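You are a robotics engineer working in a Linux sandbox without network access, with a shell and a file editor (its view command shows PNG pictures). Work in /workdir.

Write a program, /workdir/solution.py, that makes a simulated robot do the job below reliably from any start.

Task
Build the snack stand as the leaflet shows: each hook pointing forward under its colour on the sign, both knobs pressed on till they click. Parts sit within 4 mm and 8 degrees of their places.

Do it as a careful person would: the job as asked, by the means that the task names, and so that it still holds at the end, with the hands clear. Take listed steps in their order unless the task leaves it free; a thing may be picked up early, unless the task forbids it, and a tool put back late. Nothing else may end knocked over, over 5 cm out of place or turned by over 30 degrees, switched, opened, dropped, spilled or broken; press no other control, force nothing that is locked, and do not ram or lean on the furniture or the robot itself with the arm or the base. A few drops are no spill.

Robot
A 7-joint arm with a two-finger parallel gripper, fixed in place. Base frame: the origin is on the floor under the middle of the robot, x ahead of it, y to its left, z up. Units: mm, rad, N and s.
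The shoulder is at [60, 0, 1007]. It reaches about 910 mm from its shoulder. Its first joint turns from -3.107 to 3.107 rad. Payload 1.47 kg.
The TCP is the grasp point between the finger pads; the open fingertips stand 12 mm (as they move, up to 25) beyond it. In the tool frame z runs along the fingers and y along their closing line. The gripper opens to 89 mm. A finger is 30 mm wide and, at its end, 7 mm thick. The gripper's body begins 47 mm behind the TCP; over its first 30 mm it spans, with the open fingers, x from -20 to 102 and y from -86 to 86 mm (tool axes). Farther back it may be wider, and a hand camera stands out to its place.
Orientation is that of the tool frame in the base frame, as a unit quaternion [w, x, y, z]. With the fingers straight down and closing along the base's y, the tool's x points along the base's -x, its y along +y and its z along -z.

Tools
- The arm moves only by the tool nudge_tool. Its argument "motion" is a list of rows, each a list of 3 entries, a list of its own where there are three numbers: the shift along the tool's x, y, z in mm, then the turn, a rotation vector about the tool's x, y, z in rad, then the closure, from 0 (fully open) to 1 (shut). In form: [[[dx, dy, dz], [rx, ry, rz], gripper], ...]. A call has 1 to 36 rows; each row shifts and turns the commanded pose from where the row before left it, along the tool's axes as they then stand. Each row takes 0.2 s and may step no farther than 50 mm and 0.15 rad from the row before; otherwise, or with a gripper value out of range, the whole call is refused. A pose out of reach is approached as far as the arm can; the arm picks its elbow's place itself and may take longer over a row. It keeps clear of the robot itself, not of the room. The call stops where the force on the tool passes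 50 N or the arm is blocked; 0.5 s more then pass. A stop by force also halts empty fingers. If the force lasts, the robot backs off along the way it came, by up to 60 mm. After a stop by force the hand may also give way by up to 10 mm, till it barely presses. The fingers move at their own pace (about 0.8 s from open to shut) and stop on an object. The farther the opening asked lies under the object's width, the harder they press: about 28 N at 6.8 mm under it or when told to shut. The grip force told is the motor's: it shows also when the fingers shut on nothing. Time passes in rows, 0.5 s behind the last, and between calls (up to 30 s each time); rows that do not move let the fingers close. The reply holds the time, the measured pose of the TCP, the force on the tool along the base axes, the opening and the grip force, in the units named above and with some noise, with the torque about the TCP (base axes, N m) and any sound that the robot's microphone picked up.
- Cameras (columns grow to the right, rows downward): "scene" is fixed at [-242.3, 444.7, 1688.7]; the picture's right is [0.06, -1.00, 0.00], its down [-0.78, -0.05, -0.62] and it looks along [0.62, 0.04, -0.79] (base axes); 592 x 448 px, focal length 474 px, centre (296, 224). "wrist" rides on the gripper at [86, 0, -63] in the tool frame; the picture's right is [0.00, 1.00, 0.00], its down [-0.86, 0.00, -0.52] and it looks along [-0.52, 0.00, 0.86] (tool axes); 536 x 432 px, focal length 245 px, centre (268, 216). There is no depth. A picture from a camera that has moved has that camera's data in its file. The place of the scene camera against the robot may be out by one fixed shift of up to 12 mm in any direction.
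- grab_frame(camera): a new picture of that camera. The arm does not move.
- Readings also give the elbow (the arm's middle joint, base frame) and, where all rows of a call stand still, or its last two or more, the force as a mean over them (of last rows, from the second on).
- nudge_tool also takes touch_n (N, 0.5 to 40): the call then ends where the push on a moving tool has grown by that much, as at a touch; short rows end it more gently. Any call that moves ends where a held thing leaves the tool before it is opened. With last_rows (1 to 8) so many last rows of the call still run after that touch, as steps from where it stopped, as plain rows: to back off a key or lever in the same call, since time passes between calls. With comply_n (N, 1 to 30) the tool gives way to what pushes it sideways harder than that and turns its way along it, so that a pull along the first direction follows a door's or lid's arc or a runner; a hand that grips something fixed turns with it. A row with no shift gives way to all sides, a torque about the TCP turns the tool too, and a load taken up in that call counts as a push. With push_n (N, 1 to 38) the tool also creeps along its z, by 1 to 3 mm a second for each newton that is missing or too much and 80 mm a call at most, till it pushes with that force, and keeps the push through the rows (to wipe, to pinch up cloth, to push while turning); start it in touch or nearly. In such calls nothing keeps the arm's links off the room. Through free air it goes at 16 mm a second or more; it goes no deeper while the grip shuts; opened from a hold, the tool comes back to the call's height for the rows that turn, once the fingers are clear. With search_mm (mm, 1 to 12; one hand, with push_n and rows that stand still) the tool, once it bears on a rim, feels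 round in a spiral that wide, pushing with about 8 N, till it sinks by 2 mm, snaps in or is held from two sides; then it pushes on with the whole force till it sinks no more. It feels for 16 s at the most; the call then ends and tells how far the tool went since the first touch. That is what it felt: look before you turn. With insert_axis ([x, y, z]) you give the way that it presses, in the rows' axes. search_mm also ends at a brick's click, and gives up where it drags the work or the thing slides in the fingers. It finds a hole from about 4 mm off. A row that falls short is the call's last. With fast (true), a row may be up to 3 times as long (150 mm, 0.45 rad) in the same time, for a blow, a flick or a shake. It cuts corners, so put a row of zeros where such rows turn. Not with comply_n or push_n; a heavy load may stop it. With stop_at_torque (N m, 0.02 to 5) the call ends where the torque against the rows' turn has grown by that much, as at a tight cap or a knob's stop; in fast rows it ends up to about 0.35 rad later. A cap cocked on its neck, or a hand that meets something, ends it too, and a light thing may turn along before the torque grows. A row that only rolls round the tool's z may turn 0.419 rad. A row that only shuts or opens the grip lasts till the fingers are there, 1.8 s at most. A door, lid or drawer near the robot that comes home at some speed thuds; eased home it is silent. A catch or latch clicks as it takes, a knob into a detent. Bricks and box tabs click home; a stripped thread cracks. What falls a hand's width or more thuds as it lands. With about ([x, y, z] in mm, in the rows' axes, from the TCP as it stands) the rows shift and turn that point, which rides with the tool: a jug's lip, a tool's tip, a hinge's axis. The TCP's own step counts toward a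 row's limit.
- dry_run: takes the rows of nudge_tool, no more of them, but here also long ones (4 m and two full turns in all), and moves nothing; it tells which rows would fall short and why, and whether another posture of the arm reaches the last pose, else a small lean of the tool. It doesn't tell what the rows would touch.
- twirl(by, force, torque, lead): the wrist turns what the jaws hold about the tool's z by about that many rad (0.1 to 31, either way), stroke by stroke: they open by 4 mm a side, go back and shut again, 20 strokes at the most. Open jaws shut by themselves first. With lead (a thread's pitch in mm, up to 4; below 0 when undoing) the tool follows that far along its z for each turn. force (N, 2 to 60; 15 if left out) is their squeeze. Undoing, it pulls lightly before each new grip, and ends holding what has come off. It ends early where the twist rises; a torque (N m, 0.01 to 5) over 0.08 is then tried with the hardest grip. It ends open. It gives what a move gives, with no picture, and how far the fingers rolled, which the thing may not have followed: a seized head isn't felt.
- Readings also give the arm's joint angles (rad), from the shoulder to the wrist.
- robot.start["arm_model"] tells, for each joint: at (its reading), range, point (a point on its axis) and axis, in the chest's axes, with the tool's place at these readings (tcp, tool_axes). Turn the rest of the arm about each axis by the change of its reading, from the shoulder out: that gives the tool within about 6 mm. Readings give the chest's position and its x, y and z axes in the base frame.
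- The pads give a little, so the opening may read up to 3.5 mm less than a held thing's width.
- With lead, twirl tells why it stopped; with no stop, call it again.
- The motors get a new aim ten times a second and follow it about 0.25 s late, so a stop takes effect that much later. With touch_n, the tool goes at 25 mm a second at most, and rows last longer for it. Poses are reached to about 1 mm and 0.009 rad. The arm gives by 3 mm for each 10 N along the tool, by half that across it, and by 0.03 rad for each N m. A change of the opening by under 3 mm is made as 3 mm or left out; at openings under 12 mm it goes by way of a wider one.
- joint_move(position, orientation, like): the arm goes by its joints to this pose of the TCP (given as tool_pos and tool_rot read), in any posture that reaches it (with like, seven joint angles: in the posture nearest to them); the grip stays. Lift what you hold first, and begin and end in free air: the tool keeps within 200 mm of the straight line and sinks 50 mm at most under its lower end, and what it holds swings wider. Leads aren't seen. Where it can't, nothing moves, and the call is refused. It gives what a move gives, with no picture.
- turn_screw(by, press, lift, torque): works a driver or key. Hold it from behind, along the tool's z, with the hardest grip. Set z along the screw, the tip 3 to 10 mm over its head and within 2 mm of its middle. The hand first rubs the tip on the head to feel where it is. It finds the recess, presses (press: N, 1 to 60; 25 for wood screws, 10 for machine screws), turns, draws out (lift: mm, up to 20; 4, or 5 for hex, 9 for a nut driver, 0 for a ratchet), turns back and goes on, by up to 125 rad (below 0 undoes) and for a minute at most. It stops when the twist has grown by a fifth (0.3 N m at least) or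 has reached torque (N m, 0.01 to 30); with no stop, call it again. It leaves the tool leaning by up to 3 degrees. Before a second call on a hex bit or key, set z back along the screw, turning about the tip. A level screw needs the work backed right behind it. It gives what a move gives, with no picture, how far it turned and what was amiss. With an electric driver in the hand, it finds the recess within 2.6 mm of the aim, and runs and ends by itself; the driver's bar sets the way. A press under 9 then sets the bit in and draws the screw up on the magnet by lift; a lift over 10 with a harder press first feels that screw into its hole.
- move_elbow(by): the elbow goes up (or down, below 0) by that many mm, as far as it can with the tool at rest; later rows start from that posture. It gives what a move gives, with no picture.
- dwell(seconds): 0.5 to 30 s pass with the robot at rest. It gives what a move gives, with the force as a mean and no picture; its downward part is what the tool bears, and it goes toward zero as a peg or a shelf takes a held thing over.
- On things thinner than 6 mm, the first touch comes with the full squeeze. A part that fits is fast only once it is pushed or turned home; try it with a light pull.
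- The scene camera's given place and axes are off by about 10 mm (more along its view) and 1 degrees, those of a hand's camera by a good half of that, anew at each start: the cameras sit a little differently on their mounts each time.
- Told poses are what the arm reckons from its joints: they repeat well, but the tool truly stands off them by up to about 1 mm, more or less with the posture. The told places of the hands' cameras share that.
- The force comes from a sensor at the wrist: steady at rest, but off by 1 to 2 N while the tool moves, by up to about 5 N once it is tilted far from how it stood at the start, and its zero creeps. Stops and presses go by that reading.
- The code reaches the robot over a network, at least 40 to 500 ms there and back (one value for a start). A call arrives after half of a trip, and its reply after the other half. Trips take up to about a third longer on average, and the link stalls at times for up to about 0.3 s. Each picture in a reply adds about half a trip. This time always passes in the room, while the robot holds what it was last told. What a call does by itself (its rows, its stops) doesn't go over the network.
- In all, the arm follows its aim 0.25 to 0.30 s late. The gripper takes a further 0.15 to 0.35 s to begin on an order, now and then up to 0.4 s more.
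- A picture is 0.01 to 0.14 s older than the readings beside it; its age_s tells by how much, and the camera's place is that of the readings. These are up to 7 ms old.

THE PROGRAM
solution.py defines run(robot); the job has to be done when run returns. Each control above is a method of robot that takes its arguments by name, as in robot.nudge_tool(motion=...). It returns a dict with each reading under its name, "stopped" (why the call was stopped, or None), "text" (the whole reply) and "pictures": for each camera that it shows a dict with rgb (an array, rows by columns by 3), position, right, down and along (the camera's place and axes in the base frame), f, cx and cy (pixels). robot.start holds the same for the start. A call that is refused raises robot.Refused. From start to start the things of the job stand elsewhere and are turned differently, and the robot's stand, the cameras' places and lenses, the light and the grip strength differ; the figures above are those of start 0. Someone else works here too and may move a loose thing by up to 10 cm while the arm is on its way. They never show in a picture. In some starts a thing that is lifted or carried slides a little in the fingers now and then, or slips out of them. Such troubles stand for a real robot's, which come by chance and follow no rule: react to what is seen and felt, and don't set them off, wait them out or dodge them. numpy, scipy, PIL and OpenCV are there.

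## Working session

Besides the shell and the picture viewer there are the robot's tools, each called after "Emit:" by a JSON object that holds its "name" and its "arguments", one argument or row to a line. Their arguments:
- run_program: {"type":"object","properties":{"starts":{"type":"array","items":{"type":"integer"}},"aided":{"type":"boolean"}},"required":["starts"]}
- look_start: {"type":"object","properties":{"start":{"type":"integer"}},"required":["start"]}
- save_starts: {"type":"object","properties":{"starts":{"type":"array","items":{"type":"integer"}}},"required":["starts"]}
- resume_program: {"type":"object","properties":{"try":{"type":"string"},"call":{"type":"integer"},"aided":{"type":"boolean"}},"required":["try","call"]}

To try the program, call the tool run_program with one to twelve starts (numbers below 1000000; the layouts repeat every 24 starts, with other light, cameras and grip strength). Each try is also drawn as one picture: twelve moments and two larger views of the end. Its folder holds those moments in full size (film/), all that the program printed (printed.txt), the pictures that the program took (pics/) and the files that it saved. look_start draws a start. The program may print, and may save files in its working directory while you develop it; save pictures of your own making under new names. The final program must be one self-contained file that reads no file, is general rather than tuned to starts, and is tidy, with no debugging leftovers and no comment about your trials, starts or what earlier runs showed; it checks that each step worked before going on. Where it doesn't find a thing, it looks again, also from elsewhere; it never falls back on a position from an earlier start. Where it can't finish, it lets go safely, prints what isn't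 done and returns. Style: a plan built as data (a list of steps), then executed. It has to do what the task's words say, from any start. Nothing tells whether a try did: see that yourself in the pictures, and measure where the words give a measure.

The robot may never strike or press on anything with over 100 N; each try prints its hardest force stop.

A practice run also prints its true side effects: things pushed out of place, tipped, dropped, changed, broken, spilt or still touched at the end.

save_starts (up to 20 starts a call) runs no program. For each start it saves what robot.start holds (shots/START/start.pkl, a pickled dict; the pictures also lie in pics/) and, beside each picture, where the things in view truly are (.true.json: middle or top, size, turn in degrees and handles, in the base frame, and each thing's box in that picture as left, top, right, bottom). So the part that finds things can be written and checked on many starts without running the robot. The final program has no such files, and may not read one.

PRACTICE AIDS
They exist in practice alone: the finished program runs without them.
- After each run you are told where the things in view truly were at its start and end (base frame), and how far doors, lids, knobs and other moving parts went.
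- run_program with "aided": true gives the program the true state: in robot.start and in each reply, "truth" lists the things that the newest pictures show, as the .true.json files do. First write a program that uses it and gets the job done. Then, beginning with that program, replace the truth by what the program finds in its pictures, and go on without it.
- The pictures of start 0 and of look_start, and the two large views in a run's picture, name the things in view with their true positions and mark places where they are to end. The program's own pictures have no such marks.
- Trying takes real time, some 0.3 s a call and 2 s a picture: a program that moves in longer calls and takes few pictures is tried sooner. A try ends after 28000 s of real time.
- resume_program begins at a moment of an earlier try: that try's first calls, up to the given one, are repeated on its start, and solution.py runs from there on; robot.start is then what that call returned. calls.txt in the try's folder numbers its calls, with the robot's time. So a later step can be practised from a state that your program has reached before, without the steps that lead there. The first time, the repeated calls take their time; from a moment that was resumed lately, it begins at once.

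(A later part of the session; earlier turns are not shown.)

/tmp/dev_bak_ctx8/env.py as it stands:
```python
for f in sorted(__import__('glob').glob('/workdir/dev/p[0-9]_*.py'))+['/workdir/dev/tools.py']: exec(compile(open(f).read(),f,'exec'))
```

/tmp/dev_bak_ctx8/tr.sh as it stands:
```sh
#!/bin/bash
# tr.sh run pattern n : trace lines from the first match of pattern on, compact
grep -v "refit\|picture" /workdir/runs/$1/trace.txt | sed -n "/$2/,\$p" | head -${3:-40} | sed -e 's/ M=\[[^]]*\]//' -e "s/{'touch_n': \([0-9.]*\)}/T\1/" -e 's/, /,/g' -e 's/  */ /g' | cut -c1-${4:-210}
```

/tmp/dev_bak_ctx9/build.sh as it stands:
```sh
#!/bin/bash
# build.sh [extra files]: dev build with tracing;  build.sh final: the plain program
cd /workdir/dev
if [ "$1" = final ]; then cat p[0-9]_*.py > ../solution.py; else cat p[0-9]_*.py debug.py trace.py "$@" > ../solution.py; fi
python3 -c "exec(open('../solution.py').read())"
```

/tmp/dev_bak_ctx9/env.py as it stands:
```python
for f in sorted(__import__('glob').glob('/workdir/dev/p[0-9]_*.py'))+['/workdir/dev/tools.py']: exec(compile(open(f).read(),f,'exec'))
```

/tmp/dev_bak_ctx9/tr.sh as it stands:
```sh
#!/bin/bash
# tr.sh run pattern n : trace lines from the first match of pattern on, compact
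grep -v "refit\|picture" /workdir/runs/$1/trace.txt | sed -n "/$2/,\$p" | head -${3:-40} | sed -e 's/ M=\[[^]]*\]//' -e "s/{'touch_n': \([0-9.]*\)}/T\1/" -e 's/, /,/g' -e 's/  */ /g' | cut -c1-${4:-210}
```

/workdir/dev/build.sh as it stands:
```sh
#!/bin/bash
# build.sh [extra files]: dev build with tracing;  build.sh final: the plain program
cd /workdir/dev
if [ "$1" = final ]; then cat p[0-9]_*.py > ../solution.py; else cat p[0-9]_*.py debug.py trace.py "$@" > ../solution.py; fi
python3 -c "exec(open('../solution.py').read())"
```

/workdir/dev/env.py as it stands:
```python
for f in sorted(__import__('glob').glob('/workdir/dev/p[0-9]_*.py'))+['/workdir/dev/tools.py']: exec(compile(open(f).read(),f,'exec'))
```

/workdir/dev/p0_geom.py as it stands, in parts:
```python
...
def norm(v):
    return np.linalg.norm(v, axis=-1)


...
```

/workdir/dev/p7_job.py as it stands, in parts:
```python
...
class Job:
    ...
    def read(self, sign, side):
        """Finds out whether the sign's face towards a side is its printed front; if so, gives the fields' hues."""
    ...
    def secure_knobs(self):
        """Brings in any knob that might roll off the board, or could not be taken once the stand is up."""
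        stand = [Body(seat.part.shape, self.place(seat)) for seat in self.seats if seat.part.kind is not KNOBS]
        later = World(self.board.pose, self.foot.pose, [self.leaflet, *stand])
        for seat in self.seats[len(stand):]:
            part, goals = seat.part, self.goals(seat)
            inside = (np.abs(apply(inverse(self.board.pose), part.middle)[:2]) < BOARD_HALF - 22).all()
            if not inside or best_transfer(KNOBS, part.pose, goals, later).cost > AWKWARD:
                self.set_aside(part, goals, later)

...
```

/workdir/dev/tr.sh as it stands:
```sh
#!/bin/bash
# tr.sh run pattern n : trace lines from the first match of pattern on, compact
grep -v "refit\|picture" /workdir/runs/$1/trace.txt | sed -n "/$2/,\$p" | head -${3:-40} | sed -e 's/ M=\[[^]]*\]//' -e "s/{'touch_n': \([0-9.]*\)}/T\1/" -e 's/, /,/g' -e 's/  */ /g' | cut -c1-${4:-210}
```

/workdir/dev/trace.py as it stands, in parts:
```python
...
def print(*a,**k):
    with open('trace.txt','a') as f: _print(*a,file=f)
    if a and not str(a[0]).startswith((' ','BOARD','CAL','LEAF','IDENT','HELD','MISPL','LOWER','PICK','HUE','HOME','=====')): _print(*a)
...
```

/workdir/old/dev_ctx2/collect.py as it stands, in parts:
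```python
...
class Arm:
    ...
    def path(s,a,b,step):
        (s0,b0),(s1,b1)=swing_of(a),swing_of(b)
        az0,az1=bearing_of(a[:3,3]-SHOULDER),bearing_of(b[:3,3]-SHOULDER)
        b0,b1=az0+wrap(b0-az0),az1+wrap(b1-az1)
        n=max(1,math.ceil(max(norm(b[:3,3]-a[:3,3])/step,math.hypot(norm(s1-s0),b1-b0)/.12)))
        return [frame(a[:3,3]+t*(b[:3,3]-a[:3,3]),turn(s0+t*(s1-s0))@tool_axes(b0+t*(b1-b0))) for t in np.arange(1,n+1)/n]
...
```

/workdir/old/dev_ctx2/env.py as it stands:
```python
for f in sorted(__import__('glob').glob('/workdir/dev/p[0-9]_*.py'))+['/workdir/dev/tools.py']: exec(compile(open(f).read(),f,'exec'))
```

```bash
cd /workdir/dev; cat > /tmp/k3.py <<'EOF'
import sys,glob,re,numpy as np,os
D=[]
for run in sorted(os.listdir('/workdir/runs')):
    tr=f'/workdir/runs/{run}/trace.txt'
    if run<'018' or not os.path.exists(tr): continue
    T=open(tr).read()
    if '===== secure the knobs' not in T or '===== fit the left knob' not in T: continue
    a=T[:T.index('===== secure the knobs')]
    get=lambda t:[np.array(eval(k)) for k in re.findall(r'IDENT knob True .*true (\[.*?\]) yaw',t)]
    first=get(a); later=[]
    for name in ('left','right'):
        m=f'===== fit the {name} knob'
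        if m in T: later+=get(T[T.index(m):])[:1]
    out=[]
    for l in later:
        if first:
            f=min(first,key=lambda f:np.linalg.norm(f-l)); out.append(((l-f)[:2].astype(int).tolist()))
    print(run,out)
EOF
python3 /tmp/k3.py | column -c 200; cat t_drops.py | head -20
```

```text
exec(open('/workdir/dev/env.py').read())
import re
for d in sorted(sum([glob.glob(f'/workdir/runs/{r}_*') for r in sys.argv[1:]],[])):
    try: L=open(d+'/trace.txt').read().splitlines()
    except: continue
    B=true_board(int(d.split('start')[1])); kind=None; wait=False; t0=0; p0=None
    for l in L:
        if l.startswith('PICK'): kind=l.split()[1]; t0=None
        m=re.match(r'  #(\d+) .* t=([\d.]+) p=\[([^]]*)\].* o=([\d.]+)/([\d.]+)',l)
        if m and t0 is None and float(m.group(5))>15 and float(m.group(4))>1: t0=float(m.group(2)); p0=apply(inverse(B),eval(m.group(3))).round()
        if m and 'left the tool' in l:
            print('\n',d[14:],m.group(1),kind,'from',p0,'after %.1f s'%(float(m.group(2))-t0),'at',apply(inverse(B),eval(m.group(3))).round(),end=' '); wait=True
        if wait and l.startswith('IDENT '+kind+' True'): print('->',l.split(' true ')[1],end=''); wait=Falsebash: column: command not found
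Exception ignored on flushing sys.stdout:
BrokenPipeError: [Errno 32] Broken pipe
```

```bash
cd /workdir/dev; python3 /tmp/k3.py | tr '\n' ' ' | sed 's/_start/:/g'; OMP_NUM_THREADS=1 python3 t_drops.py 018 019 020 021 023 | cut -c1-200
```

```text
018:0 [[2, 0], [2, 0]] 018:17 [[-146, 41]] 018:19 [[1, 2], [113, 28]] 018:3 [[1, 1], [-1, 2]] 019:1 [[-3, 0], [2, 65]] 019:12 [[-2, 1], [56, 53]] 019:17 [[-146, 49]] 019:18 [[-1, 3], [-158, 68]] 019:2 [[71, 42], [2, 0]] 019:23 [[0, 2], [-1, 2]] 019:4 [[-1, 2], [1, 1]] 019:6 [[0, 0], [-102, 56]] 020:14 [[149, 25], [-2, 2]] 020:17 [[-146, 62], [-45, 60]] 020:22 [[0, 3], [89, 46]] 020:5 [[-2, 2], [105, 42]] 020:8 [[3, 0], [2, 1]] 020:9 [[-76, 61], [23, 60]] 023:10 [[0, 2], [0, 0]] 023:11 [[0, 2], [1, 3]] 023:13 [[0, 2], [-2, 0]] 023:15 [[1, 1], [2, 0]] 023:16 [[2, 1], [1, 2]] 023:20 [[-3, 1], [-2, 1]] 023:7 [[19, 52], [0, 3]] 025:27 [[-1, 2], [103, 101]] 025:30 [[0, 0], [29, 24]] 025:32 [[3, 0], [-2, -2]] 025:36 [[-2, 1], [76, 24]] 027:25 [[-3, 0], [14, 33]] 
 018_start17 368 knob from [ -8. -95.  28.] after 3.7 s at [-55. -97. 152.] -> [-86.0, 178.0, 2.0] yaw 27.0 tilt 90
 018_start19 260 hook from [210.  19.  52.] after 5.8 s at [113.  19. 171.] -> [183.0, -43.0, 16.0] yaw -72.0 tilt 0
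 019_start17 61 knob from [ 149. -140.   26.] after 8.1 s at [ -7. -76.  45.] -> [11.0, -79.0, 15.0] yaw 108.0 tilt 180
 019_start22 127 post from [229. 108. 234.] after 6.5 s at [ 85.  83. 301.] -> [76.0, 30.0, 15.0] yaw 49.0 tilt 90
 019_start22 237 post from [-15.  23.  33.] after 1.9 s at [-15.  23.  65.] -> [75.0, 28.0, 15.0] yaw 47.0 tilt 90
 019_start7 255 hook from [290.  20.  54.] after 4.2 s at [116.  -5. 214.] -> [207.0, -49.0, 11.0] yaw -138.0 tilt 90
 023_start13 319 knob from [ 133. -101.   26.] after 8.0 s at [-123.  -10.  310.] -> [-476.0, -77.0, 3.0] yaw -56.0 tilt 82
 023_start15 141 rail from [-273.  -46.   31.] after 8.0 s at [-35.  26. 262.] -> [-118.0, 11.0, 17.0] yaw -37.0 tilt 0
 023_start15 334 sign from [-340.   60.   57.] after 3.6 s at [-340.   60.  119.] -> [-294.0, 59.0, 35.0] yaw -45.0 tilt 0
 023_start16 325 knob from [ 152. -134.   28.] after 10.6 s at [-77. -30. 285.] -> [-200.0, -122.0, 11.0] yaw -21.0 tilt 81
 023_start16 350 knob from [-191. -129.   27.] after 2.2 s at [-192. -129.   65.] -> [-199.0, -117.0, 12.0] yaw -5.0 tilt 90
 023_start16 407 knob from [-107.  -97.   28.] after 6.2 s at [ 26. -46. 225.] -> [27.0, -85.0, 14.0] yaw 81.0 tilt 180
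 023_start21 326 hook from [370.  19.  53.] after 5.1 s at [261.  11. 150.] 
 023_start7 62 knob from [-137. -152.   26.] after 6.8 s at [-109. -102.   83.] -> [-117.0, -97.0, 13.0] yaw 1.0 tilt 90
```

```bash
cd /workdir/dev; sed -i 's/< BOARD_HALF - 22)/< BOARD_HALF - 7)/' p7_job.py; ./build.sh inject.py
```

```text
(no output)
```

Emit:
{"name": "run_program", "arguments": {
  "starts": [27,28,38,47,36,43],
  "aided": true
}}

```text
start 27: the program ran to its end; ended at 1810 s after 737 calls; force stops 0; side effects: none; picture: runs/029_start27/film.png
truly, at the start (base frame, mm): stand post middle [633.0, 279.0, 880.0], turned -45.0 degrees; stand post middle [696.0, 216.0, 880.0], turned -45.0 degrees; packet hook middle [636.0, 84.0, 778.0], turned -45.0 degrees; packet hook middle [523.0, 197.0, 778.0], turned -45.0 degrees; packet hook middle [579.0, 141.0, 778.0], turned -45.0 degrees; hook rail middle [225.0, 669.0, 760.0], turned -43.0 degrees; snack sign middle [226.0, 615.0, 784.0], turned -45.0 degrees; end knob middle [405.0, 201.0, 760.0], turned -22.0 degrees; end knob middle [391.0, 256.0, 760.0], turned -105.0 degrees; grey work board middle [392.0, 364.0, 761.0], turned -45.0 degrees
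truly, at the end (base frame, mm): stand post middle [375.0, 523.0, 886.0], turned -130.0 degrees; stand post middle [552.0, 346.0, 886.0], turned -25.0 degrees; packet hook middle [375.0, 457.0, 932.0], turned -45.0 degrees; packet hook middle [429.0, 404.0, 932.0], turned -45.0 degrees; packet hook middle [485.0, 347.0, 932.0], turned -45.0 degrees; hook rail middle [463.0, 435.0, 926.0], turned 135.0 degrees; snack sign middle [463.0, 434.0, 972.0], turned -45.0 degrees; end knob middle [375.0, 523.0, 1022.0], turned 180.0 degrees; end knob middle [552.0, 346.0, 1022.0], turned -110.0 degrees; grey work board middle [392.0, 364.0, 761.0], turned -45.0 degrees; stand foot middle [433.0, 405.0, 768.0], turned -45.0 degrees
truly, parts that move: left curtain slides from 0 (shut) to 806 (open) mm: 644.6 at the start, 644.6 to 644.6 on the way, 644.6 at the end
fit the left post: INJECTED drop
fit the left post: a post is not found
fit the rail: INJECTED drop
fit the rail: INJECTED drop
fit the right knob: INJECTED drop
the stand is built

start 28: the program ran to its end; ended at 1838 s after 661 calls; force stops 0; side effects: none; picture: runs/029_start28/film.png
truly, at the start (base frame, mm): stand post middle [668.0, 315.0, 880.0], turned -45.0 degrees; stand post middle [732.0, 251.0, 880.0], turned -45.0 degrees; packet hook middle [671.0, 120.0, 778.0], turned -45.0 degrees; packet hook middle [558.0, 233.0, 778.0], turned -45.0 degrees; packet hook middle [615.0, 176.0, 778.0], turned -45.0 degrees; hook rail middle [198.0, 610.0, 760.0], turned 147.0 degrees; snack sign middle [262.0, 651.0, 784.0], turned -45.0 degrees; end knob middle [343.0, 298.0, 760.0], turned 7.0 degrees; end knob middle [386.0, 257.0, 760.0], turned 93.0 degrees; grey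 work board middle [428.0, 400.0, 761.0], turned -45.0 degrees; stand foot middle [468.0, 440.0, 768.0], turned -45.0 degrees
truly, at the end (base frame, mm): stand post middle [409.0, 555.0, 887.0], turned -15.0 degrees; stand post middle [589.0, 380.0, 887.0], turned -29.0 degrees; packet hook middle [412.0, 487.0, 928.0], turned -44.0 degrees; packet hook middle [467.0, 434.0, 929.0], turned -44.0 degrees; packet hook middle [521.0, 381.0, 929.0], turned -44.0 degrees; hook rail middle [499.0, 466.0, 927.0], turned -44.0 degrees; snack sign middle [325.0, 505.0, 849.0], turned -58.0 degrees; end knob middle [343.0, 300.0, 761.0], turned 96.0 degrees; end knob middle [388.0, 257.0, 761.0], turned 5.0 degrees; grey work board middle [428.0, 400.0, 761.0], turned -45.0 degrees; stand foot middle [468.0, 440.0, 768.0], turned -45.0 degrees
truly, parts that move: left curtain slides from 0 (shut) to 806 (open) mm: 644.6 at the start, 644.6 to 644.6 on the way, 644.6 at the end
fit the rail: INJECTED drop
fit the middle hook: INJECTED drop
fit the right hook: INJECTED drop
fit the sign: INJECTED drop
check the hooks: a sign is not found
check the hooks: a sign is not found
not done: check the hooks, fit the sign, fit the left knob, press the left knob on, fit the right knob, press the right knob on, check the stand

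start 38: the program ran to its end; ended at 1728 s after 688 calls; force stops 0; side effects: none; picture: runs/029_start38/film.png
truly, at the start (base frame, mm): stand post middle [704.0, 279.0, 880.0], turned -45.0 degrees; stand post middle [767.0, 216.0, 880.0], turned -45.0 degrees; packet hook middle [706.0, 84.0, 778.0], turned -45.0 degrees; packet hook middle [593.0, 197.0, 778.0], turned -45.0 degrees; packet hook middle [650.0, 141.0, 778.0], turned -45.0 degrees; hook rail middle [197.0, 629.0, 760.0], turned -55.0 degrees; snack sign middle [297.0, 615.0, 784.0], turned -45.0 degrees; end knob middle [448.0, 159.0, 760.0], turned 153.0 degrees; end knob middle [282.0, 394.0, 760.0], turned 163.0 degrees; grey work board middle [463.0, 364.0, 761.0], turned -45.0 degrees; stand foot middle [504.0, 405.0, 768.0], turned -45.0 degrees
truly, at the end (base frame, mm): stand post middle [446.0, 523.0, 886.0], turned -14.0 degrees; stand post middle [622.0, 347.0, 886.0], turned -32.0 degrees; packet hook middle [446.0, 459.0, 931.0], turned -45.0 degrees; packet hook middle [500.0, 404.0, 931.0], turned -45.0 degrees; packet hook middle [557.0, 347.0, 931.0], turned -45.0 degrees; hook rail middle [534.0, 435.0, 926.0], turned 135.0 degrees; snack sign middle [534.0, 435.0, 972.0], turned -45.0 degrees; end knob middle [446.0, 523.0, 1022.0], turned 68.0 degrees; end knob middle [622.0, 347.0, 1022.0], turned -160.0 degrees; grey work board middle [463.0, 364.0, 761.0], turned -45.0 degrees; stand foot middle [504.0, 405.0, 768.0], turned -45.0 degrees
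truly, parts that move: left curtain slides from 0 (shut) to 806 (open) mm: 644.6 at the start, 644.6 to 644.6 on the way, 644.6 at the end
secure the knobs: INJECTED drop
fit the rail: INJECTED drop
fit the rail: stopped in row 3: the held thing left the tool; the commanded pose is now the measured one
fit the left hook: INJECTED drop
fit the right hook: INJECTED drop
fit the sign: INJECTED drop
the stand is built

start 47: the program ran to its end; ended at 1867 s after 930 calls; force stops 0; side effects: none; picture: runs/029_start47/film.png
truly, at the start (base frame, mm): stand post middle [545.0, -100.0, 880.0], turned -90.0 degrees; stand post middle [545.0, -190.0, 880.0], turned -90.0 degrees; packet hook middle [409.0, -240.0, 778.0], turned -90.0 degrees; packet hook middle [409.0, -80.0, 778.0], turned -90.0 degrees; packet hook middle [409.0, -160.0, 778.0], turned -90.0 degrees; hook rail middle [343.0, 391.0, 760.0], turned -109.0 degrees; snack sign middle [495.0, 425.0, 784.0], turned -90.0 degrees; end knob middle [318.0, -53.0, 760.0], turned -92.0 degrees; end knob middle [324.0, 15.0, 760.0], turned 117.0 degrees; grey work board middle [435.0, 130.0, 761.0], turned -90.0 degrees; stand foot middle [493.0, 130.0, 768.0], turned -90.0 degrees
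truly, at the end (base frame, mm): stand post middle [556.0, 256.0, 886.0], turned 47.0 degrees; stand post middle [537.0, 7.0, 886.0], turned -27.0 degrees; packet hook middle [507.0, 213.0, 932.0], turned -94.0 degrees; packet hook middle [501.0, 137.0, 932.0], turned -94.0 degrees; packet hook middle [495.0, 59.0, 932.0], turned -94.0 degrees; hook rail middle [547.0, 131.0, 926.0], turned -94.0 degrees; snack sign middle [547.0, 131.0, 972.0], turned -94.0 degrees; end knob middle [193.0, 0.0, 57.0], turned 159.0 degrees; end knob middle [326.0, 16.0, 761.0], turned 29.0 degrees; grey work board middle [435.0, 130.0, 761.0], turned -90.0 degrees; stand foot middle [504.0, 134.0, 768.0], turned -94.0 degrees
truly, parts that move: left curtain slides from 0 (shut) to 806 (open) mm: 644.6 at the start, 644.6 to 644.6 on the way, 644.6 at the end
fit the rail: INJECTED drop
fit the right hook: INJECTED drop
FOLLOWED foot [435.91 130.99 749.25] [-2.3, 1.4, -0.0] [0, 0, -7]
fit the right hook: the stand has been moved
fit the sign: INJECTED drop
FOLLOWED foot [433.76 128.72 749.25] [-0.0, -0.7, -0.0] [0, 0, -3]
fit the sign: the sign does not go in
FOLLOWED foot [445.74 137.97 749.25] [-9.3, 11.2, 0.0] [0, 0, -77]
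fit the left knob: a knob is not found
fit the left knob: a knob is not found
fit the left knob: a knob is not found
not done: fit the left knob, press the left knob on, fit the right knob, press the right knob on, check the stand

start 36: the program ran to its end; ended at 1227 s after 575 calls; force stops 0; side effects: none; picture: runs/029_start36/film.png
truly, at the start (base frame, mm): stand post middle [595.0, -250.0, 880.0], turned -90.0 degrees; stand post middle [595.0, -340.0, 880.0], turned -90.0 degrees; packet hook middle [459.0, -390.0, 778.0], turned -90.0 degrees; packet hook middle [459.0, -230.0, 778.0], turned -90.0 degrees; packet hook middle [459.0, -310.0, 778.0], turned -90.0 degrees; hook rail middle [360.0, 303.0, 760.0], turned -105.0 degrees; snack sign middle [545.0, 275.0, 784.0], turned -90.0 degrees; end knob middle [333.0, 97.0, 760.0], turned -107.0 degrees; end knob middle [352.0, -61.0, 760.0], turned 161.0 degrees
truly, at the end (base frame, mm): stand post middle [585.0, 105.0, 886.0], turned 155.0 degrees; stand post middle [585.0, -145.0, 886.0], turned -74.0 degrees; packet hook middle [539.0, 57.0, 932.0], turned -90.0 degrees; packet hook middle [616.0, -104.0, 774.0], turned -167.0 degrees; packet hook middle [459.0, -310.0, 778.0], turned -90.0 degrees; hook rail middle [585.0, -20.0, 926.0], turned -90.0 degrees; snack sign middle [545.0, 275.0, 784.0], turned -90.0 degrees; end knob middle [335.0, 97.0, 761.0], turned -18.0 degrees; end knob middle [353.0, -59.0, 760.0], turned 71.0 degrees; grey work board middle [485.0, -20.0, 761.0], turned -90.0 degrees; stand foot middle [543.0, -20.0, 768.0], turned -90.0 degrees
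truly, parts that move: left curtain slides from 0 (shut) to 806 (open) mm: 644.6 at the start, 644.6 to 644.6 on the way, 644.6 at the end
fit the left post: INJECTED drop
fit the left hook: INJECTED drop
fit the left hook: stopped in row 10: the held thing left the tool; the commanded pose is now the measured one
fit the middle hook: INJECTED drop
fit the middle hook: no clear way for the arm
fit the middle hook: no clear way for the arm
fit the middle hook: no clear way for the arm
fit the middle hook: no clear way for the arm
fit the middle hook: no clear way for the arm
fit the middle hook: no clear way for the arm
not done: fit the middle hook, fit the right hook, check the hooks, fit the sign, fit the left knob, press the left knob on, fit the right knob, press the right knob on, check the stand

start 43: the program ran to its end; ended at 914 s after 360 calls; force stops 3, the hardest at 60 N; side effects: stand knob on the floor; picture: runs/029_start43/film.png
truly, at the start (base frame, mm): stand post middle [545.0, -150.0, 880.0], turned -90.0 degrees; stand post middle [545.0, -240.0, 880.0], turned -90.0 degrees; packet hook middle [409.0, -290.0, 778.0], turned -90.0 degrees; packet hook middle [409.0, -130.0, 778.0], turned -90.0 degrees; packet hook middle [409.0, -210.0, 778.0], turned -90.0 degrees; hook rail middle [327.0, 408.0, 760.0], turned -87.0 degrees; snack sign middle [495.0, 375.0, 784.0], turned -90.0 degrees; end knob middle [307.0, 192.0, 760.0], turned 51.0 degrees; end knob middle [291.0, -89.0, 760.0], turned 91.0 degrees; grey work board middle [435.0, 80.0, 761.0], turned -90.0 degrees; stand foot middle [493.0, 80.0, 768.0], turned -90.0 degrees
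truly, at the end (base frame, mm): stand post middle [675.0, -229.0, 880.0], turned -31.0 degrees; stand post middle [701.0, -316.0, 880.0], turned -83.0 degrees; packet hook middle [585.0, -402.0, 778.0], turned -73.0 degrees; packet hook middle [539.0, -249.0, 778.0], turned -73.0 degrees; packet hook middle [562.0, -326.0, 778.0], turned -73.0 degrees; hook rail middle [286.0, 234.0, 760.0], turned -72.0 degrees; snack sign middle [478.0, 258.0, 784.0], turned -73.0 degrees; end knob middle [660.0, -197.0, 761.0], turned 104.0 degrees; grey work board middle [504.0, -40.0, 761.0], turned -73.0 degrees; stand foot middle [561.0, -25.0, 768.0], turned -73.0 degrees
truly, parts that move: left curtain slides from 0 (shut) to 806 (open) mm: 644.6 at the start, 506.3 to 644.6 on the way, 509.8 at the end
fit the left post: INJECTED drop
fit the left post: stopped in row 14: the force on the tool passed its limit at 57 N (the readings are from after the stop); the commanded pose is now the measured one
fit the left post: stopped in row 22: the force on the tool passed its limit at 56 N (the readings are from after the stop); the commanded pose is now the measured one
fit the left post: stopped in row 1: the force on the tool passed its limit at 60 N (the readings are from after the stop); the commanded pose is now the measured one
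FOLLOWED foot [480.7   72.51 749.71] [6.0, 44.1, -0.0] [0, 0, 92]
fit the left post: a post is not found
FOLLOWED foot [506.06 -42.1  749.71] [120.5, 69.8, 0.0] [0, 0, 288]
not done: fit the left post, fit the right post, fit the rail, fit the left hook, fit the middle hook, fit the right hook, check the hooks, fit the sign, fit the left knob, press the left knob on, fit the right knob, press the right knob on, check the stand
```

```bash
cd /workdir/dev; cat t2.sh; grep -v "^      refit\|^CAL" /workdir/runs/029_start43/trace.txt | sed -n '/===== fit the left post/,$p' | head -75 | cut -c1-230
```

```text
#!/bin/bash
/workdir/dev/tr.sh "$1" "$2" ${3:-20} 400 | sed -e 's/ q=\[[^]]*\]//; s/ ez=[0-9]*//; s/ t=[0-9.]*//' | cut -c1-${4:-170}
===== fit the left post call 64 cpu 35
  #65 nudge19  t=166.0 p=[529.6, -198.0, 1034.6] F=[0.1, 0.0, 0.3] M=[-0.01, 0.01, 0.01] o=88.8/0.1 q=[-0.1, 0.1, -0.3, 1.7, 0.0, 1.3, 1.4] ez=1292
  #66 picture wrist
  #67 nudge21  t=171.4 p=[592.2, -147.9, 1035.4] F=[-0.1, -0.2, 0.4] M=[0.03, -0.03, 0.0] o=88.8/0.0 q=[-0.2, 0.3, -0.1, 1.5, 0.0, 1.4, -0.5] ez=1276
  #68 picture wrist
IDENT post True [229.4, 109.6, 0.2] [3, 3, -4] [0.55, 0.47] | est-true [1.4, 0.1, 1.4] true [228.0, 109.0, 130.0] yaw -90.0 tilt 0
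PICK post cost 0.0 (0, 0, 228) spot [0.0, 0.0, 8.0] tilt 0.00 -> 0.00 goal [-125.0, 100.0, 5.5] [0, 0, -1309]
  #69 nudge1  t=174.6 p=[592.1, -147.7, 1035.4] F=[-0.3, -0.2, 0.2] M=[0.03, -0.06, 0.01] o=36.3/0.0 q=[-0.2, 0.3, -0.1, 1.5, 0.0, 1.4, -0.5] ez=1276
  #70 nudge1  t=175.6 p=[591.4, -147.9, 1064.1] F=[-0.1, -0.2, 0.2] M=[0.02, -0.04, 0.0] o=36.3/0.1 q=[-0.2, 0.3, -0.1, 1.4, 0.0, 1.5, -0.5] ez=1276
  #71 nudge10  t=178.3 p=[544.4, -152.2, 1061.2] F=[-0.2, -0.3, 0.2] M=[0.04, -0.04, 0.0] o=36.3/0.1 q=[-0.1, 0.1, -0.2, 1.7, 0.0, 1.4, 0.5] ez=1294
  #72 nudge4 {'touch_n': 5} t=180.3 p=[543.9, -151.5, 1030.1] F=[0.0, -0.1, 0.6] M=[0.02, -0.01, 0.01] o=36.3/0.0 q=[-0.1, 0.1, -0.2, 1.8, 0.0, 1.3, 0.5] ez=1294
  #73 picture wrist
  #74 nudge1  t=181.6 p=[543.2, -152.9, 1030.5] F=[-0.2, -0.3, 0.0] M=[0.04, -0.04, 0.0] o=36.3/0.1 q=[-0.1, 0.1, -0.2, 1.8, 0.0, 1.3, 0.5] ez=1294
  #75 nudge12 {'touch_n': 4} t=184.8 p=[543.7, -152.7, 985.4] F=[0.0, -0.1, 0.6] M=[0.02, -0.01, 0.01] o=36.3/0.0 q=[-0.1, 0.1, -0.2, 1.8, 0.0, 1.2, 0.5] ez=1292
  #76 nudge1  t=186.5 p=[543.8, -152.7, 985.7] F=[0.0, -0.2, 0.2] M=[0.06, -0.05, 0.01] o=7.9/28.0 q=[-0.1, 0.1, -0.2, 1.8, 0.0, 1.2, 0.5] ez=1292
  #77 nudge17 {'touch_n': 12} t=190.6 p=[543.8, -153.3, 1067.6] F=[-0.1, -0.2, -0.6] M=[0.03, -0.03, -0.01] o=7.9/28.2 q=[-0.1, 0.1, -0.2, 1.6, 0.0, 1.4, 0.5] ez=1293
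  #78 nudge6  t=192.6 p=[543.4, -152.8, 1098.2] F=[-0.2, 0.0, 0.3] M=[0.01, -0.05, 0.0] o=38.0/0.1 q=[-0.1, 0.1, -0.2, 1.5, 0.0, 1.5, 0.5] ez=1292
  #79 nudge1  t=194.1 p=[543.4, -152.8, 1098.2] F=[-0.3, -0.2, 0.1] M=[0.03, -0.05, 0.0] o=0.0/22.3 q=[-0.1, 0.1, -0.2, 1.5, 0.0, 1.5, 0.5] ez=1292
fit the left post: INJECTED drop
HOME twist 0.2
  #80 nudge10  t=196.9 p=[375.7, 78.2, 1110.1] F=[-0.4, -0.1, 0.4] M=[0.01, -0.06, 0.0] o=0.0/22.6 q=[0.2, -0.7, 0.1, 2.3, -0.0, 1.3, 0.2] ez=1267
  #81 picture wrist
  #82 nudge1  t=199.5 p=[376.1, 78.5, 1110.2] F=[-0.2, -0.3, 0.2] M=[0.04, -0.05, 0.0] o=88.8/0.1 q=[0.2, -0.7, 0.1, 2.3, -0.0, 1.3, 0.2] ez=1267
  #83 nudge10  t=202.6 p=[516.1, -162.7, 1065.9] F=[-0.2, -0.1, 0.2] M=[0.01, -0.04, 0.0] o=88.8/0.0 q=[0.1, 0.0, -0.4, 1.7, 0.0, 1.4, -0.5] ez=1299
  #84 picture wrist
  #85 joint0  t=204.4 p=[516.0, -162.3, 1066.1] F=[0.0, -0.1, 0.2] M=[0.02, -0.01, 0.0] o=88.8/0.0 q=[0.1, 0.0, -0.4, 1.7, 0.0, 1.4, -0.5] ez=1299
  #86 joint0  t=205.8 p=[516.0, -162.3, 1066.1] F=[-0.4, -0.3, 0.5] M=[0.04, -0.07, 0.0] o=88.8/0.1 q=[0.1, 0.0, -0.4, 1.7, 0.0, 1.4, -0.5] ez=1299
  #87 joint0  t=207.2 p=[516.0, -162.3, 1066.1] F=[0.0, 0.0, 0.3] M=[0.0, -0.01, 0.0] o=88.8/0.1 q=[0.1, 0.0, -0.4, 1.7, 0.0, 1.4, -0.5] ez=1299
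  #88 nudge20  t=211.9 p=[527.9, -196.9, 1035.8] F=[-0.3, 0.0, 0.4] M=[0.0, -0.06, 0.0] o=88.8/0.0 q=[0.0, 0.1, -0.5, 1.7, 0.1, 1.3, 1.4] ez=1293
  #89 picture wrist
      leanings 12
IDENT post False [114.2, -103.3, 74.7] [-1834, -1078, -1383] [] | est-true [-27.5, -78.7, -111.6] true [204.0, 85.0, 149.0] yaw -83.0 tilt 16
HOME twist 0.5
  #90 joint0  t=218.3 p=[527.9, -196.3, 1035.7] F=[-0.3, 0.3, 0.2] M=[-0.04, -0.06, 0.0] o=88.8/0.1 q=[-0.3, 0.1, -0.1, 1.7, 0.0, 1.3, 1.4] ez=1293
  #91 nudge19  t=222.8 p=[375.5, 77.7, 1110.2] F=[-0.5, -0.1, 0.3] M=[0.02, -0.08, 0.0] o=88.8/0.0 q=[0.1, -0.7, 0.1, 2.3, 0.0, 1.3, 0.2] ez=1266
  #92 nudge12  t=226.3 p=[405.2, 368.2, 940.7] F=[-0.3, 0.0, 0.3] M=[-0.01, -0.05, -0.01] o=88.8/0.1 q=[0.4, -0.0, 0.4, 2.3, 0.0, 0.6, -0.0] ez=1302
  #93 picture wrist
  #94 joint0  t=228.1 p=[405.2, 368.1, 940.6] F=[-0.4, 0.1, 0.5] M=[-0.02, -0.07, -0.02] o=88.8/0.0 q=[0.7, -0.0, 0.1, 2.3, 0.0, 0.6, -0.0] ez=1302
  #95 nudge12  t=231.3 p=[430.5, 59.4, 929.1] F=[-0.4, 0.0, 0.2] M=[-0.01, -0.07, 0.0] o=88.8/0.0 q=[0.4, -0.3, -0.2, 2.4, -0.1, 1.0, 0.5] ez=1303
  #96 picture wrist
  #97 nudge11  t=234.7 p=[428.8, -238.9, 928.5] F=[3.8, 15.0, 0.8] M=[-1.12, 0.21, 1.24] o=88.8/0.1 q=[0.1, -0.1, -0.6, 2.2, -0.1, 1.0, 0.0] ez=1302
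  #98 joint0  t=236.2 p=[428.9, -239.3, 928.6] F=[-0.3, 0.1, 0.4] M=[0.0, -0.07, 0.0] o=88.8/0.0 q=[-0.4, -0.1, -0.2, 2.2, -0.1, 1.0, -0.0] ez=1303
  #99 nudge1  t=237.1 p=[441.2, -246.4, 929.1] F=[-0.3, -0.1, 0.6] M=[0.02, -0.06, 0.0] o=88.8/0.1 q=[-0.4, -0.0, -0.2, 2.2, 0.0, 1.0, -0.0] ez=1300
  #100 picture wrist
  #101 nudge1  t=238.6 p=[425.5, -246.0, 930.7] F=[0.4, 0.1, 2.5] M=[-0.08, -0.1, 0.03] o=88.8/0.2 q=[-0.4, -0.1, -0.2, 2.2, -0.0, 1.0, -0.0] ez=1302
  #102 nudge16  t=242.7 p=[426.9, 207.0, 947.1] F=[-0.3, 0.1, 0.3] M=[-0.01, -0.06, -0.01] o=88.8/0.0 q=[0.2, -0.3, 0.3, 2.5, 0.2, 0.6, -0.1] ez=1299
  #103 nudge2  t=243.8 p=[484.0, 205.9, 945.9] F=[-0.8, 0.0, 0.1] M=[0.01, -0.1, -0.02] o=88.8/0.1 q=[0.1, -0.2, 0.3, 2.4, 0.1, 0.6, -0.1] ez=1304
  #104 picture wrist
  #105 nudge12  t=247.4 p=[612.0, -106.5, 928.4] F=[-0.3, 0.1, 0.2] M=[0.0, -0.06, 0.0] o=88.8/0.0 q=[-0.2, 0.3, -0.0, 1.7, 0.0, 1.1, -0.0] ez=1266
  #106 picture wrist
  #107 nudge7  t=252.2 p=[487.9, 58.3, 926.5] F=[-0.2, 0.0, 0.4] M=[0.0, -0.01, -0.01] o=88.8/0.0 q=[0.0, -0.3, 0.1, 2.5, 0.1, 0.6, -0.1] ez=1304
  #108 picture wrist
  #109 nudge16  t=256.6 p=[571.6, 121.5, 912.9] F=[-0.3, 0.2, 0.2] M=[-0.02, -0.07, 0.0] o=88.8/0.1 q=[0.1, 0.2, 0.2, 1.9, -0.0, 1.0, -1.4] ez=1280
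  #110 picture wrist
      leanings 12
  #111 nudge29  t=268.9 p=[585.6, 86.6, 909.8] F=[-0.2, -0.1, 0.4] M=[0.03, -0.05, 0.0] o=88.8/0.1 q=[0.3, 0.3, -0.1, 1.9, 0.0, 1.0, 1.4] ez=1276
  #112 picture wrist
  #113 nudge5  t=271.1 p=[549.9, 148.4, 940.2] F=[-0.2, 0.0, 0.1] M=[0.02, -0.04, 0.0] o=88.8/0.1 q=[0.3, 0.2, -0.1, 1.9, 0.0, 1.1, 1.0] ez=1288
  #114 picture wrist
      leanings 12
  #115 nudge8  t=281.8 p=[558.8, -41.9, 916.7] F=[-0.4, 0.0, 0.4] M=[0.0, -0.08, 0.0] o=88.8/0.1 q=[0.2, 0.2, -0.2, 2.0, 0.1, 1.0, 1.4] ez=1288
  #116 picture wrist
  #117 nudge10  t=285.0 p=[599.7, -20.5, 917.4] F=[-0.6, -0.3, 0.1] M=[0.06, -0.1, 0.0] o=88.8/0.1 q=[0.1, 0.3, -0.1, 1.8, 0.0, 1.0, 0.4] ez=1273
  #118 picture wrist
      leanings 12
IDENT post False [-110.5, 138.1, 12.6] [2182, -84, 2182] [] | est-true [-277.8, 66.8, -117.7] true [298.0, 61.0, 130.0] yaw -72.0 tilt 0
  #119 nudge11  t=298.6 p=[556.5, -70.3, 926.9] F=[-0.7, 0.1, -0.1] M=[-0.02, -0.11, 0.0] o=88.8/0.1 q=[0.1, 0.1, -0.3, 2.0, 0.0, 1.0, 1.4] ez=1289
  #120 picture wrist
  #121 nudge21  t=304.2 p=[605.2, -6.1, 926.4] F=[-0.2, 0.2, 0.4] M=[-0.03, -0.04, -0.01] o=88.8/0.1 q=[0.0, 0.3, -0.0, 1.8, 0.0, 1.1, -0.5] ez=1273
  #122 picture wrist
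      leanings 12
  #123 nudge6  t=311.9 p=[477.9, -9.7, 950.2] F=[-0.5, -0.1, 0.2] M=[0.02, -0.08, 0.0] o=88.8/0.0 q=[0.0, -0.4, -0.0, 2.5, -0.0, 0.6, -0.0] ez=1300
  #124 picture wrist
  #125 nudge16  t=316.3 p=[570.4, 40.9, 939.1] F=[0.0, 0.0, 0.1] M=[0.01, -0.03, -0.01] o=88.8/0.0 q=[0.1, 0.2, -0.1, 1.9, 0.0, 1.1, -1.4] ez=1288
  #126 picture wrist
```

View /workdir/runs/029_start43/film.png

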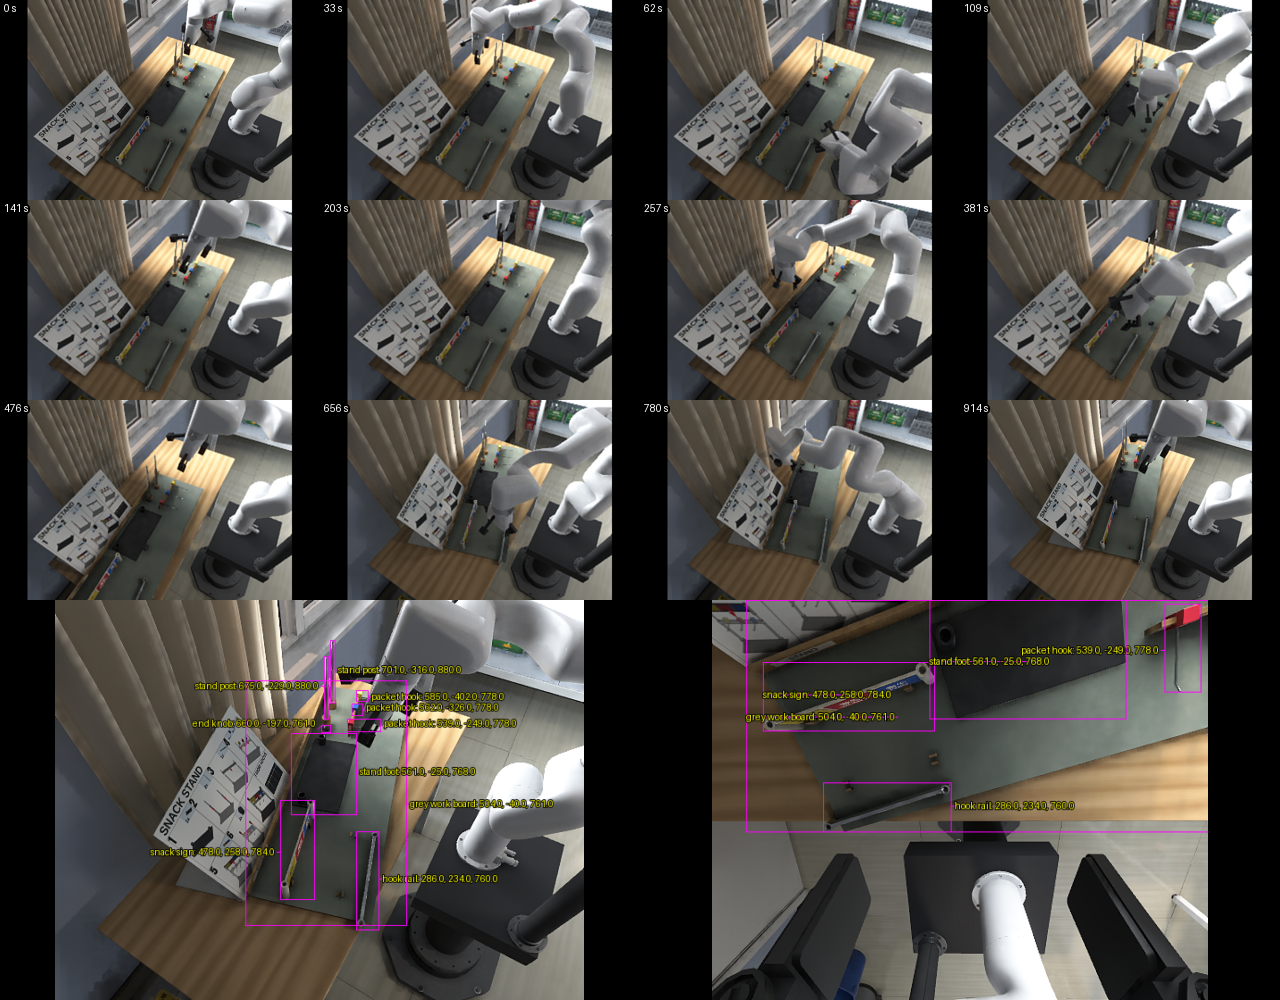

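```bash
cd /workdir/dev; grep -v "^      \|^CAL\|picture wrist" /workdir/runs/029_start47/trace.txt | sed -n '/fit the sign: INJECTED/,$p' | sed -e 's/ q=\[[^]]*\]//; s/ ez=[0-9]*//; s/ t=[0-9.]*//' | grep -v "nudge[0-9]*  p=.*F=\[-\?0\.[0-9], -\?0\.[0-9], -\?0\.[0-9]\]\|joint0" | head -64 | cut -c1-200
```

```text
fit the sign: INJECTED drop
HOME twist 0.0
FOLLOWED foot [433.76 128.72 749.25] [-0.0, -0.7, -0.0] [0, 0, -3]
IDENT sign True [-296.8, 48.1, 43.6] [-2138, -4, -8] [0.53, 0.69] | est-true [0.7, -0.5, -1.0] true [-297.0, 78.0, 26.0] yaw -90.0 tilt 122
===== check the hooks call 421 cpu 99
  #423 nudge27  p=[348.9, 167.9, 1075.6] F=[1.2, 0.1, 1.9] M=[0.05, 0.31, -0.03] o=88.4/0.1
HOME twist 0.7
===== fit the sign call 429 cpu 101
IDENT sign True [-296.5, 47.6, 44.4] [-2142, -2, -3] [0.54, 0.74] | est-true [1.0, -1.1, -0.3] true [-297.0, 78.0, 26.0] yaw -90.0 tilt 122
HUES read [ 0.88 -0.11 -2.4 ] [-296.5, 47.6, 44.4] [-2142, -2, -3]
PICK sign cost 13.1 (-45, 0, 35) spot [0.0, 0.0, 16.0] tilt 1.00 -> 1.00 goal [-300.0, -75.6, 49.1] [3, -2755, 1504]
  #438 nudge21  p=[460.7, 470.3, 807.5] F=[0.9, -0.9, 1.6] M=[0.09, 0.27, 0.13] o=16.4/0.1
  #440 nudge1  p=[462.1, 471.3, 808.6] F=[0.9, -0.8, 1.6] M=[0.09, 0.27, 0.13] o=16.4/0.1
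  #441 nudge12 {'touch_n': 4} p=[500.8, 470.7, 784.0] F=[1.1, -0.7, 1.8] M=[0.07, 0.31, 0.07] o=16.4/0.1
  #442 nudge1  p=[500.8, 470.6, 783.6] F=[1.0, -0.7, 1.8] M=[0.13, 0.3, 0.1] o=4.0/25.7
  #443 nudge11 {'touch_n': 12} p=[500.8, 471.0, 837.1] F=[1.0, -0.7, 0.9] M=[0.1, 0.27, 0.1] o=4.0/25.6
  #446 nudge3  p=[500.8, 471.7, 906.5] F=[0.9, -0.7, 1.0] M=[0.12, 0.29, 0.1] o=4.0/25.9
  #448 nudge36  p=[349.1, 388.5, 905.2] F=[-0.9, -0.9, -1.1] M=[0.05, -0.04, -0.11] o=4.0/26.1
  #449 nudge2  p=[343.5, 384.3, 903.3] F=[-0.7, -1.0, -1.1] M=[0.07, -0.02, -0.13] o=4.0/25.5
  #450 nudge3  p=[342.5, 383.5, 834.1] F=[-0.8, -1.2, -0.8] M=[0.08, -0.04, -0.15] o=4.0/25.9
HELD sign off 4.2 vs grip [ 0.37  0.69 -0.19] [12.07 18.6  -0.91] 0.54/35 | est-true [2.4, -1.8, -1.4] true [-300.0, -105.0, 77.0] yaw 90.0 tilt 123
  #452 nudge4 {'touch_n': 5} p=[344.0, 384.8, 797.9] F=[-1.0, -1.2, -1.2] M=[0.07, -0.03, -0.14] o=4.0/25.8
HELD sign off 2.2 vs grip [0.56 0.67 0.27] [10.38 28.15 -0.2 ] 0.54/29 | est-true [2.7, -3.0, -1.7] true [-302.0, -102.0, 42.0] yaw 89.0 tilt 122
  #454 nudge3 {'touch_n': 4} p=[343.2, 385.7, 787.8] F=[-1.0, -1.1, -1.1] M=[0.07, -0.04, -0.14] o=4.0/25.6
  #455 nudge6 {'touch_n': 4} p=[343.7, 385.9, 782.4] F=[-1.4, -0.8, -0.4] M=[0.03, -0.05, -0.2] o=4.0/25.3 stopped in row 6: TOUCH
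LOWERED left -5.6 of 0 [-300.7, -75.4, 43.3] [4, 2752, -1510]
  #456 nudge1  p=[343.9, 385.7, 782.5] F=[-0.8, -1.4, -0.5] M=[0.1, -0.05, -0.17] o=16.7/0.7
  #457 nudge4  p=[378.8, 386.1, 805.9] F=[-0.9, -1.2, -0.7] M=[0.1, -0.02, -0.15] o=16.7/0.0 the forearm leant on something, up to 12 N
  #458 nudge1  p=[378.6, 385.6, 805.8] F=[-1.0, -1.2, -0.3] M=[0.1, -0.02, -0.16] o=88.7/0.0 the forearm leant on something, up to 11 N
IDENT sign True [-306.8, -40.8, 9.0] [-102, 2173, -2173] [0.73, 0.53, 0.72, 0.55] | est-true [0.7, -0.8, -0.7] true [-304.0, -75.0, 10.0] yaw 95.0 tilt 92
HUES read [ 0.89 -0.1  -2.42] [-306.8, -40.8, 9.0] [-102, 2173, -2173]
PICK sign cost 7.9 (-45, 0, 44) spot [11.0, 0.0, 17.0] tilt 0.26 -> 1.57 goal [0.2, 99.3, 212.5] [0, 0, -3]
  #471 nudge20  p=[355.8, 381.5, 820.8] F=[-0.6, -1.6, -0.2] M=[0.26, -0.09, -0.02] o=79.9/0.1
  #473 nudge1  p=[354.4, 382.4, 820.8] F=[-0.7, -1.2, -0.2] M=[0.2, -0.1, -0.02] o=79.9/0.1
  #474 nudge12 {'touch_n': 4} p=[353.5, 394.2, 776.2] F=[-0.8, -1.1, -0.4] M=[0.19, -0.1, -0.03] o=79.9/0.0
  #475 nudge1  p=[353.7, 394.4, 776.3] F=[-1.3, -2.0, 1.9] M=[0.03, -0.12, -0.05] o=52.0/27.9
  #476 nudge11 {'touch_n': 12} p=[353.8, 393.6, 829.4] F=[-0.5, -1.1, -1.2] M=[0.17, -0.06, -0.01] o=52.0/27.7
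  #478 nudge2  p=[353.7, 393.2, 859.4] F=[-0.6, -1.3, -1.1] M=[0.2, -0.08, -0.02] o=52.0/27.4
  #479 nudge33  p=[333.9, 169.6, 1076.5] F=[2.0, -0.9, 2.3] M=[0.17, 0.45, 0.04] o=52.0/27.8
  #481 nudge5  p=[465.4, 165.8, 1075.5] F=[1.9, -0.6, 2.3] M=[0.16, 0.43, 0.02] o=52.0/27.9
HELD sign off 1.9 vs grip [-0.22  0.47 -0.53] [ 3.85 -5.01 -0.79] 0.61/52 | est-true [0.6, 0.2, -0.8] true [2.0, 48.0, 317.0] yaw -90.0 tilt 2
  #483 nudge6 {'touch_n': 5} p=[516.7, 167.5, 1076.3] F=[2.0, -0.8, 2.1] M=[0.15, 0.4, 0.05] o=52.0/27.7
HELD sign off 0.5 vs grip [-0.4   0.55 -0.52] [ 6.17 -4.23 -1.3 ] 0.63/54 | est-true [1.4, 0.2, -1.3] true [-1.0, 100.0, 319.0] yaw -90.0 tilt 1
MISPLACED [[0.1, -1.1], [0.1, -1.3]]
  #485 nudge3 {'touch_n': 4} p=[514.1, 167.4, 1066.2] F=[1.9, -0.6, 2.3] M=[0.16, 0.43, 0.03] o=52.0/27.8
  #486 nudge1 {'touch_n': 6} p=[515.8, 167.1, 1066.3] F=[1.9, -0.5, 2.2] M=[0.16, 0.42, 0.03] o=52.0/27.3
  #487 nudge1 {'touch_n': 6} p=[515.0, 167.6, 1066.6] F=[1.9, -0.7, 2.2] M=[0.17, 0.43, 0.05] o=52.0/27.7
  #488 nudge11 {'touch_n': 4} p=[515.9, 167.4, 1058.7] F=[1.8, -0.9, 4.0] M=[-0.12, 0.38, 0.05] o=52.0/27.7 stopped in row 9: TOUCH
LOWERED left 53.1 of 60 [0.8, 99.0, 265.6] [8, -14, -9]
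  #489 nudge3  p=[515.1, 166.6, 1075.2] F=[1.8, -0.8, 2.0] M=[0.16, 0.39, 0.06] o=52.0/28.0
  #490 nudge1 {'touch_n': 5} p=[516.2, 166.6, 1076.4] F=[1.9, -0.7, 2.1] M=[0.16, 0.41, 0.04] o=52.0/27.5
HELD sign off 0.2 vs grip [-0.36  0.52 -0.53] [ 5.3  -4.48 -1.21] 0.63/53 | est-true [1.3, -0.4, -0.9] true [-0.0, 100.0, 318.0] yaw -90.0 tilt 2
MISPLACED [[-0.0, -1.1], [-0.0, -1.5]]
  #492 nudge3 {'touch_n': 4} p=[516.2, 166.6, 1066.6] F=[1.9, -0.7, 2.3] M=[0.16, 0.43, 0.06] o=52.0/28.0
  #493 nudge1 {'touch_n': 6} p=[516.4, 168.4, 1066.2] F=[1.9, -0.7, 2.3] M=[0.17, 0.44, 0.03] o=52.0/27.9
  #494 nudge1 {'touch_n': 6} p=[517.2, 167.5, 1066.3] F=[1.9, -0.7, 2.3] M=[0.18, 0.45, 0.03] o=52.0/27.8
  #495 nudge1 {'touch_n': 6} p=[516.7, 167.4, 1067.5] F=[1.6, -0.7, 2.1] M=[0.16, 0.4, 0.05] o=52.0/27.8
  #496 nudge1 {'touch_n': 6} p=[515.5, 167.0, 1066.7] F=[1.9, -0.6, 2.2] M=[0.16, 0.42, 0.04] o=52.0/27.3
  #497 nudge10 {'touch_n': 4} p=[516.3, 167.6, 1059.7] F=[2.2, -0.4, 4.5] M=[-0.21, 0.35, 0.01] o=52.0/27.7 stopped in row 8: TOUCH
LOWERED left 53.6 of 60 [0.7, 98.9, 266.1] [1, -15, -8]
  #498 nudge3  p=[516.2, 166.7, 1075.9] F=[1.9, -0.7, 2.1] M=[0.16, 0.42, 0.04] o=52.0/27.8
  #499 nudge1 {'touch_n': 5} p=[516.3, 166.9, 1076.7] F=[1.8, -0.8, 2.2] M=[0.16, 0.42, 0.05] o=52.0/27.4
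HELD sign off 0.1 vs grip [-0.34  0.54 -0.53] [ 5.65 -4.47 -1.41] 0.63/53 | est-true [1.2, -0.4, -1.4] true [-0.0, 100.0, 319.0] yaw -90.0 tilt 1
MISPLACED [[0.1, -1.1], [0.1, -1.6]]
```

```bash
cd /workdir/dev; grep -v "^      \|^CAL\|picture wrist" /workdir/runs/029_start36/trace.txt | sed -n '/fit the middle hook: INJECTED/,$p' | grep -v "^  #" | head -12 | cut -c1-220; cat vpics.py | head -20; cat vstate.py | head
```

```text
fit the middle hook: INJECTED drop
HOME twist 0.0
IDENT hook False [85.1, 80.4, 35.6] [79, 10, 242] [] | est-true [13.9, -92.6, -7.9] true [82.0, 130.0, 25.0] yaw -168.0 tilt 90
IDENT hook False [294.0, 16.8, 30.8] [80, 1, 16] [] | est-true [4.9, -1.5, -16.7] true [290.0, -26.0, 29.0] yaw -90.0 tilt 3
IDENT hook True [105.8, 89.2, 18.2] [-2094, -102, -1992] [0.56, 0.63, 0.57, 0.62] | est-true [-0.5, -0.8, -0.3] true [82.0, 130.0, 25.0] yaw -168.0 tilt 90
===== fit the middle hook call 403 cpu 128
IDENT hook True [105.9, 88.7, 17.3] [-2095, -90, -1975] [0.59, 0.65] | est-true [-0.5, -1.4, -0.4] true [82.0, 130.0, 25.0] yaw -168.0 tilt 90
PICK hook cost 46.0 (0, -32, -20.4) spot [-7.0, 0.0, 19.0] tilt 0.38 -> 0.38 goal [-275.4, -120.2, 15.1] [-2095, -90, -1975]
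fit the middle hook: no clear way for the arm
HELD hook off 1.4 vs grip [-0.87 -0.31 -0.75] [-3.55  0.93 -0.36] 0.44/43 | est-true [-1.4, -1.8, 0.2] true [83.0, 130.0, 37.0] yaw -168.0 tilt 90
LOWERED left 0.8 of 2 [106.0, 88.8, 18.1] [-2092, -90, -1975]
HOME twist 0.4
"""vpics.py RUN:pattern:k ... : the k-th wrist pictures after a trace pattern"""
exec(open('/workdir/dev/env.py').read())
import re
ims=[]
for a in sys.argv[1:]:
    run,pat,ks=a.split('|'); T=open(f'/workdir/runs/{run}/trace.txt').read(); T=T[T.index(pat):]
    ns=[int(n) for n in re.findall(r'#(\d+) picture wrist',T)]
    for k in eval(ks+','):
        v=load_view(f'/workdir/runs/{run}/p{ns[k]:03d}.pkl',Mount()); ims.append(label(draw(v,[],scale=1),f'{run} {ns[k]}'))
sheet(ims,3)
exec(open('/workdir/dev/env.py').read())
ims=[]
for f in sys.argv[2:]:
    s=load_state(glob.glob(f'/workdir/runs/{f}*.pkl')[0]); k=int(sys.argv[1]); p=s.parts[k]
    for n in s.raw['views'][k][-2:]:
        v=s.view(n); ims.append(label(draw(v,[p],s.others(p),scale=1),f'{f} {n}'))
sheet(ims,3)
```

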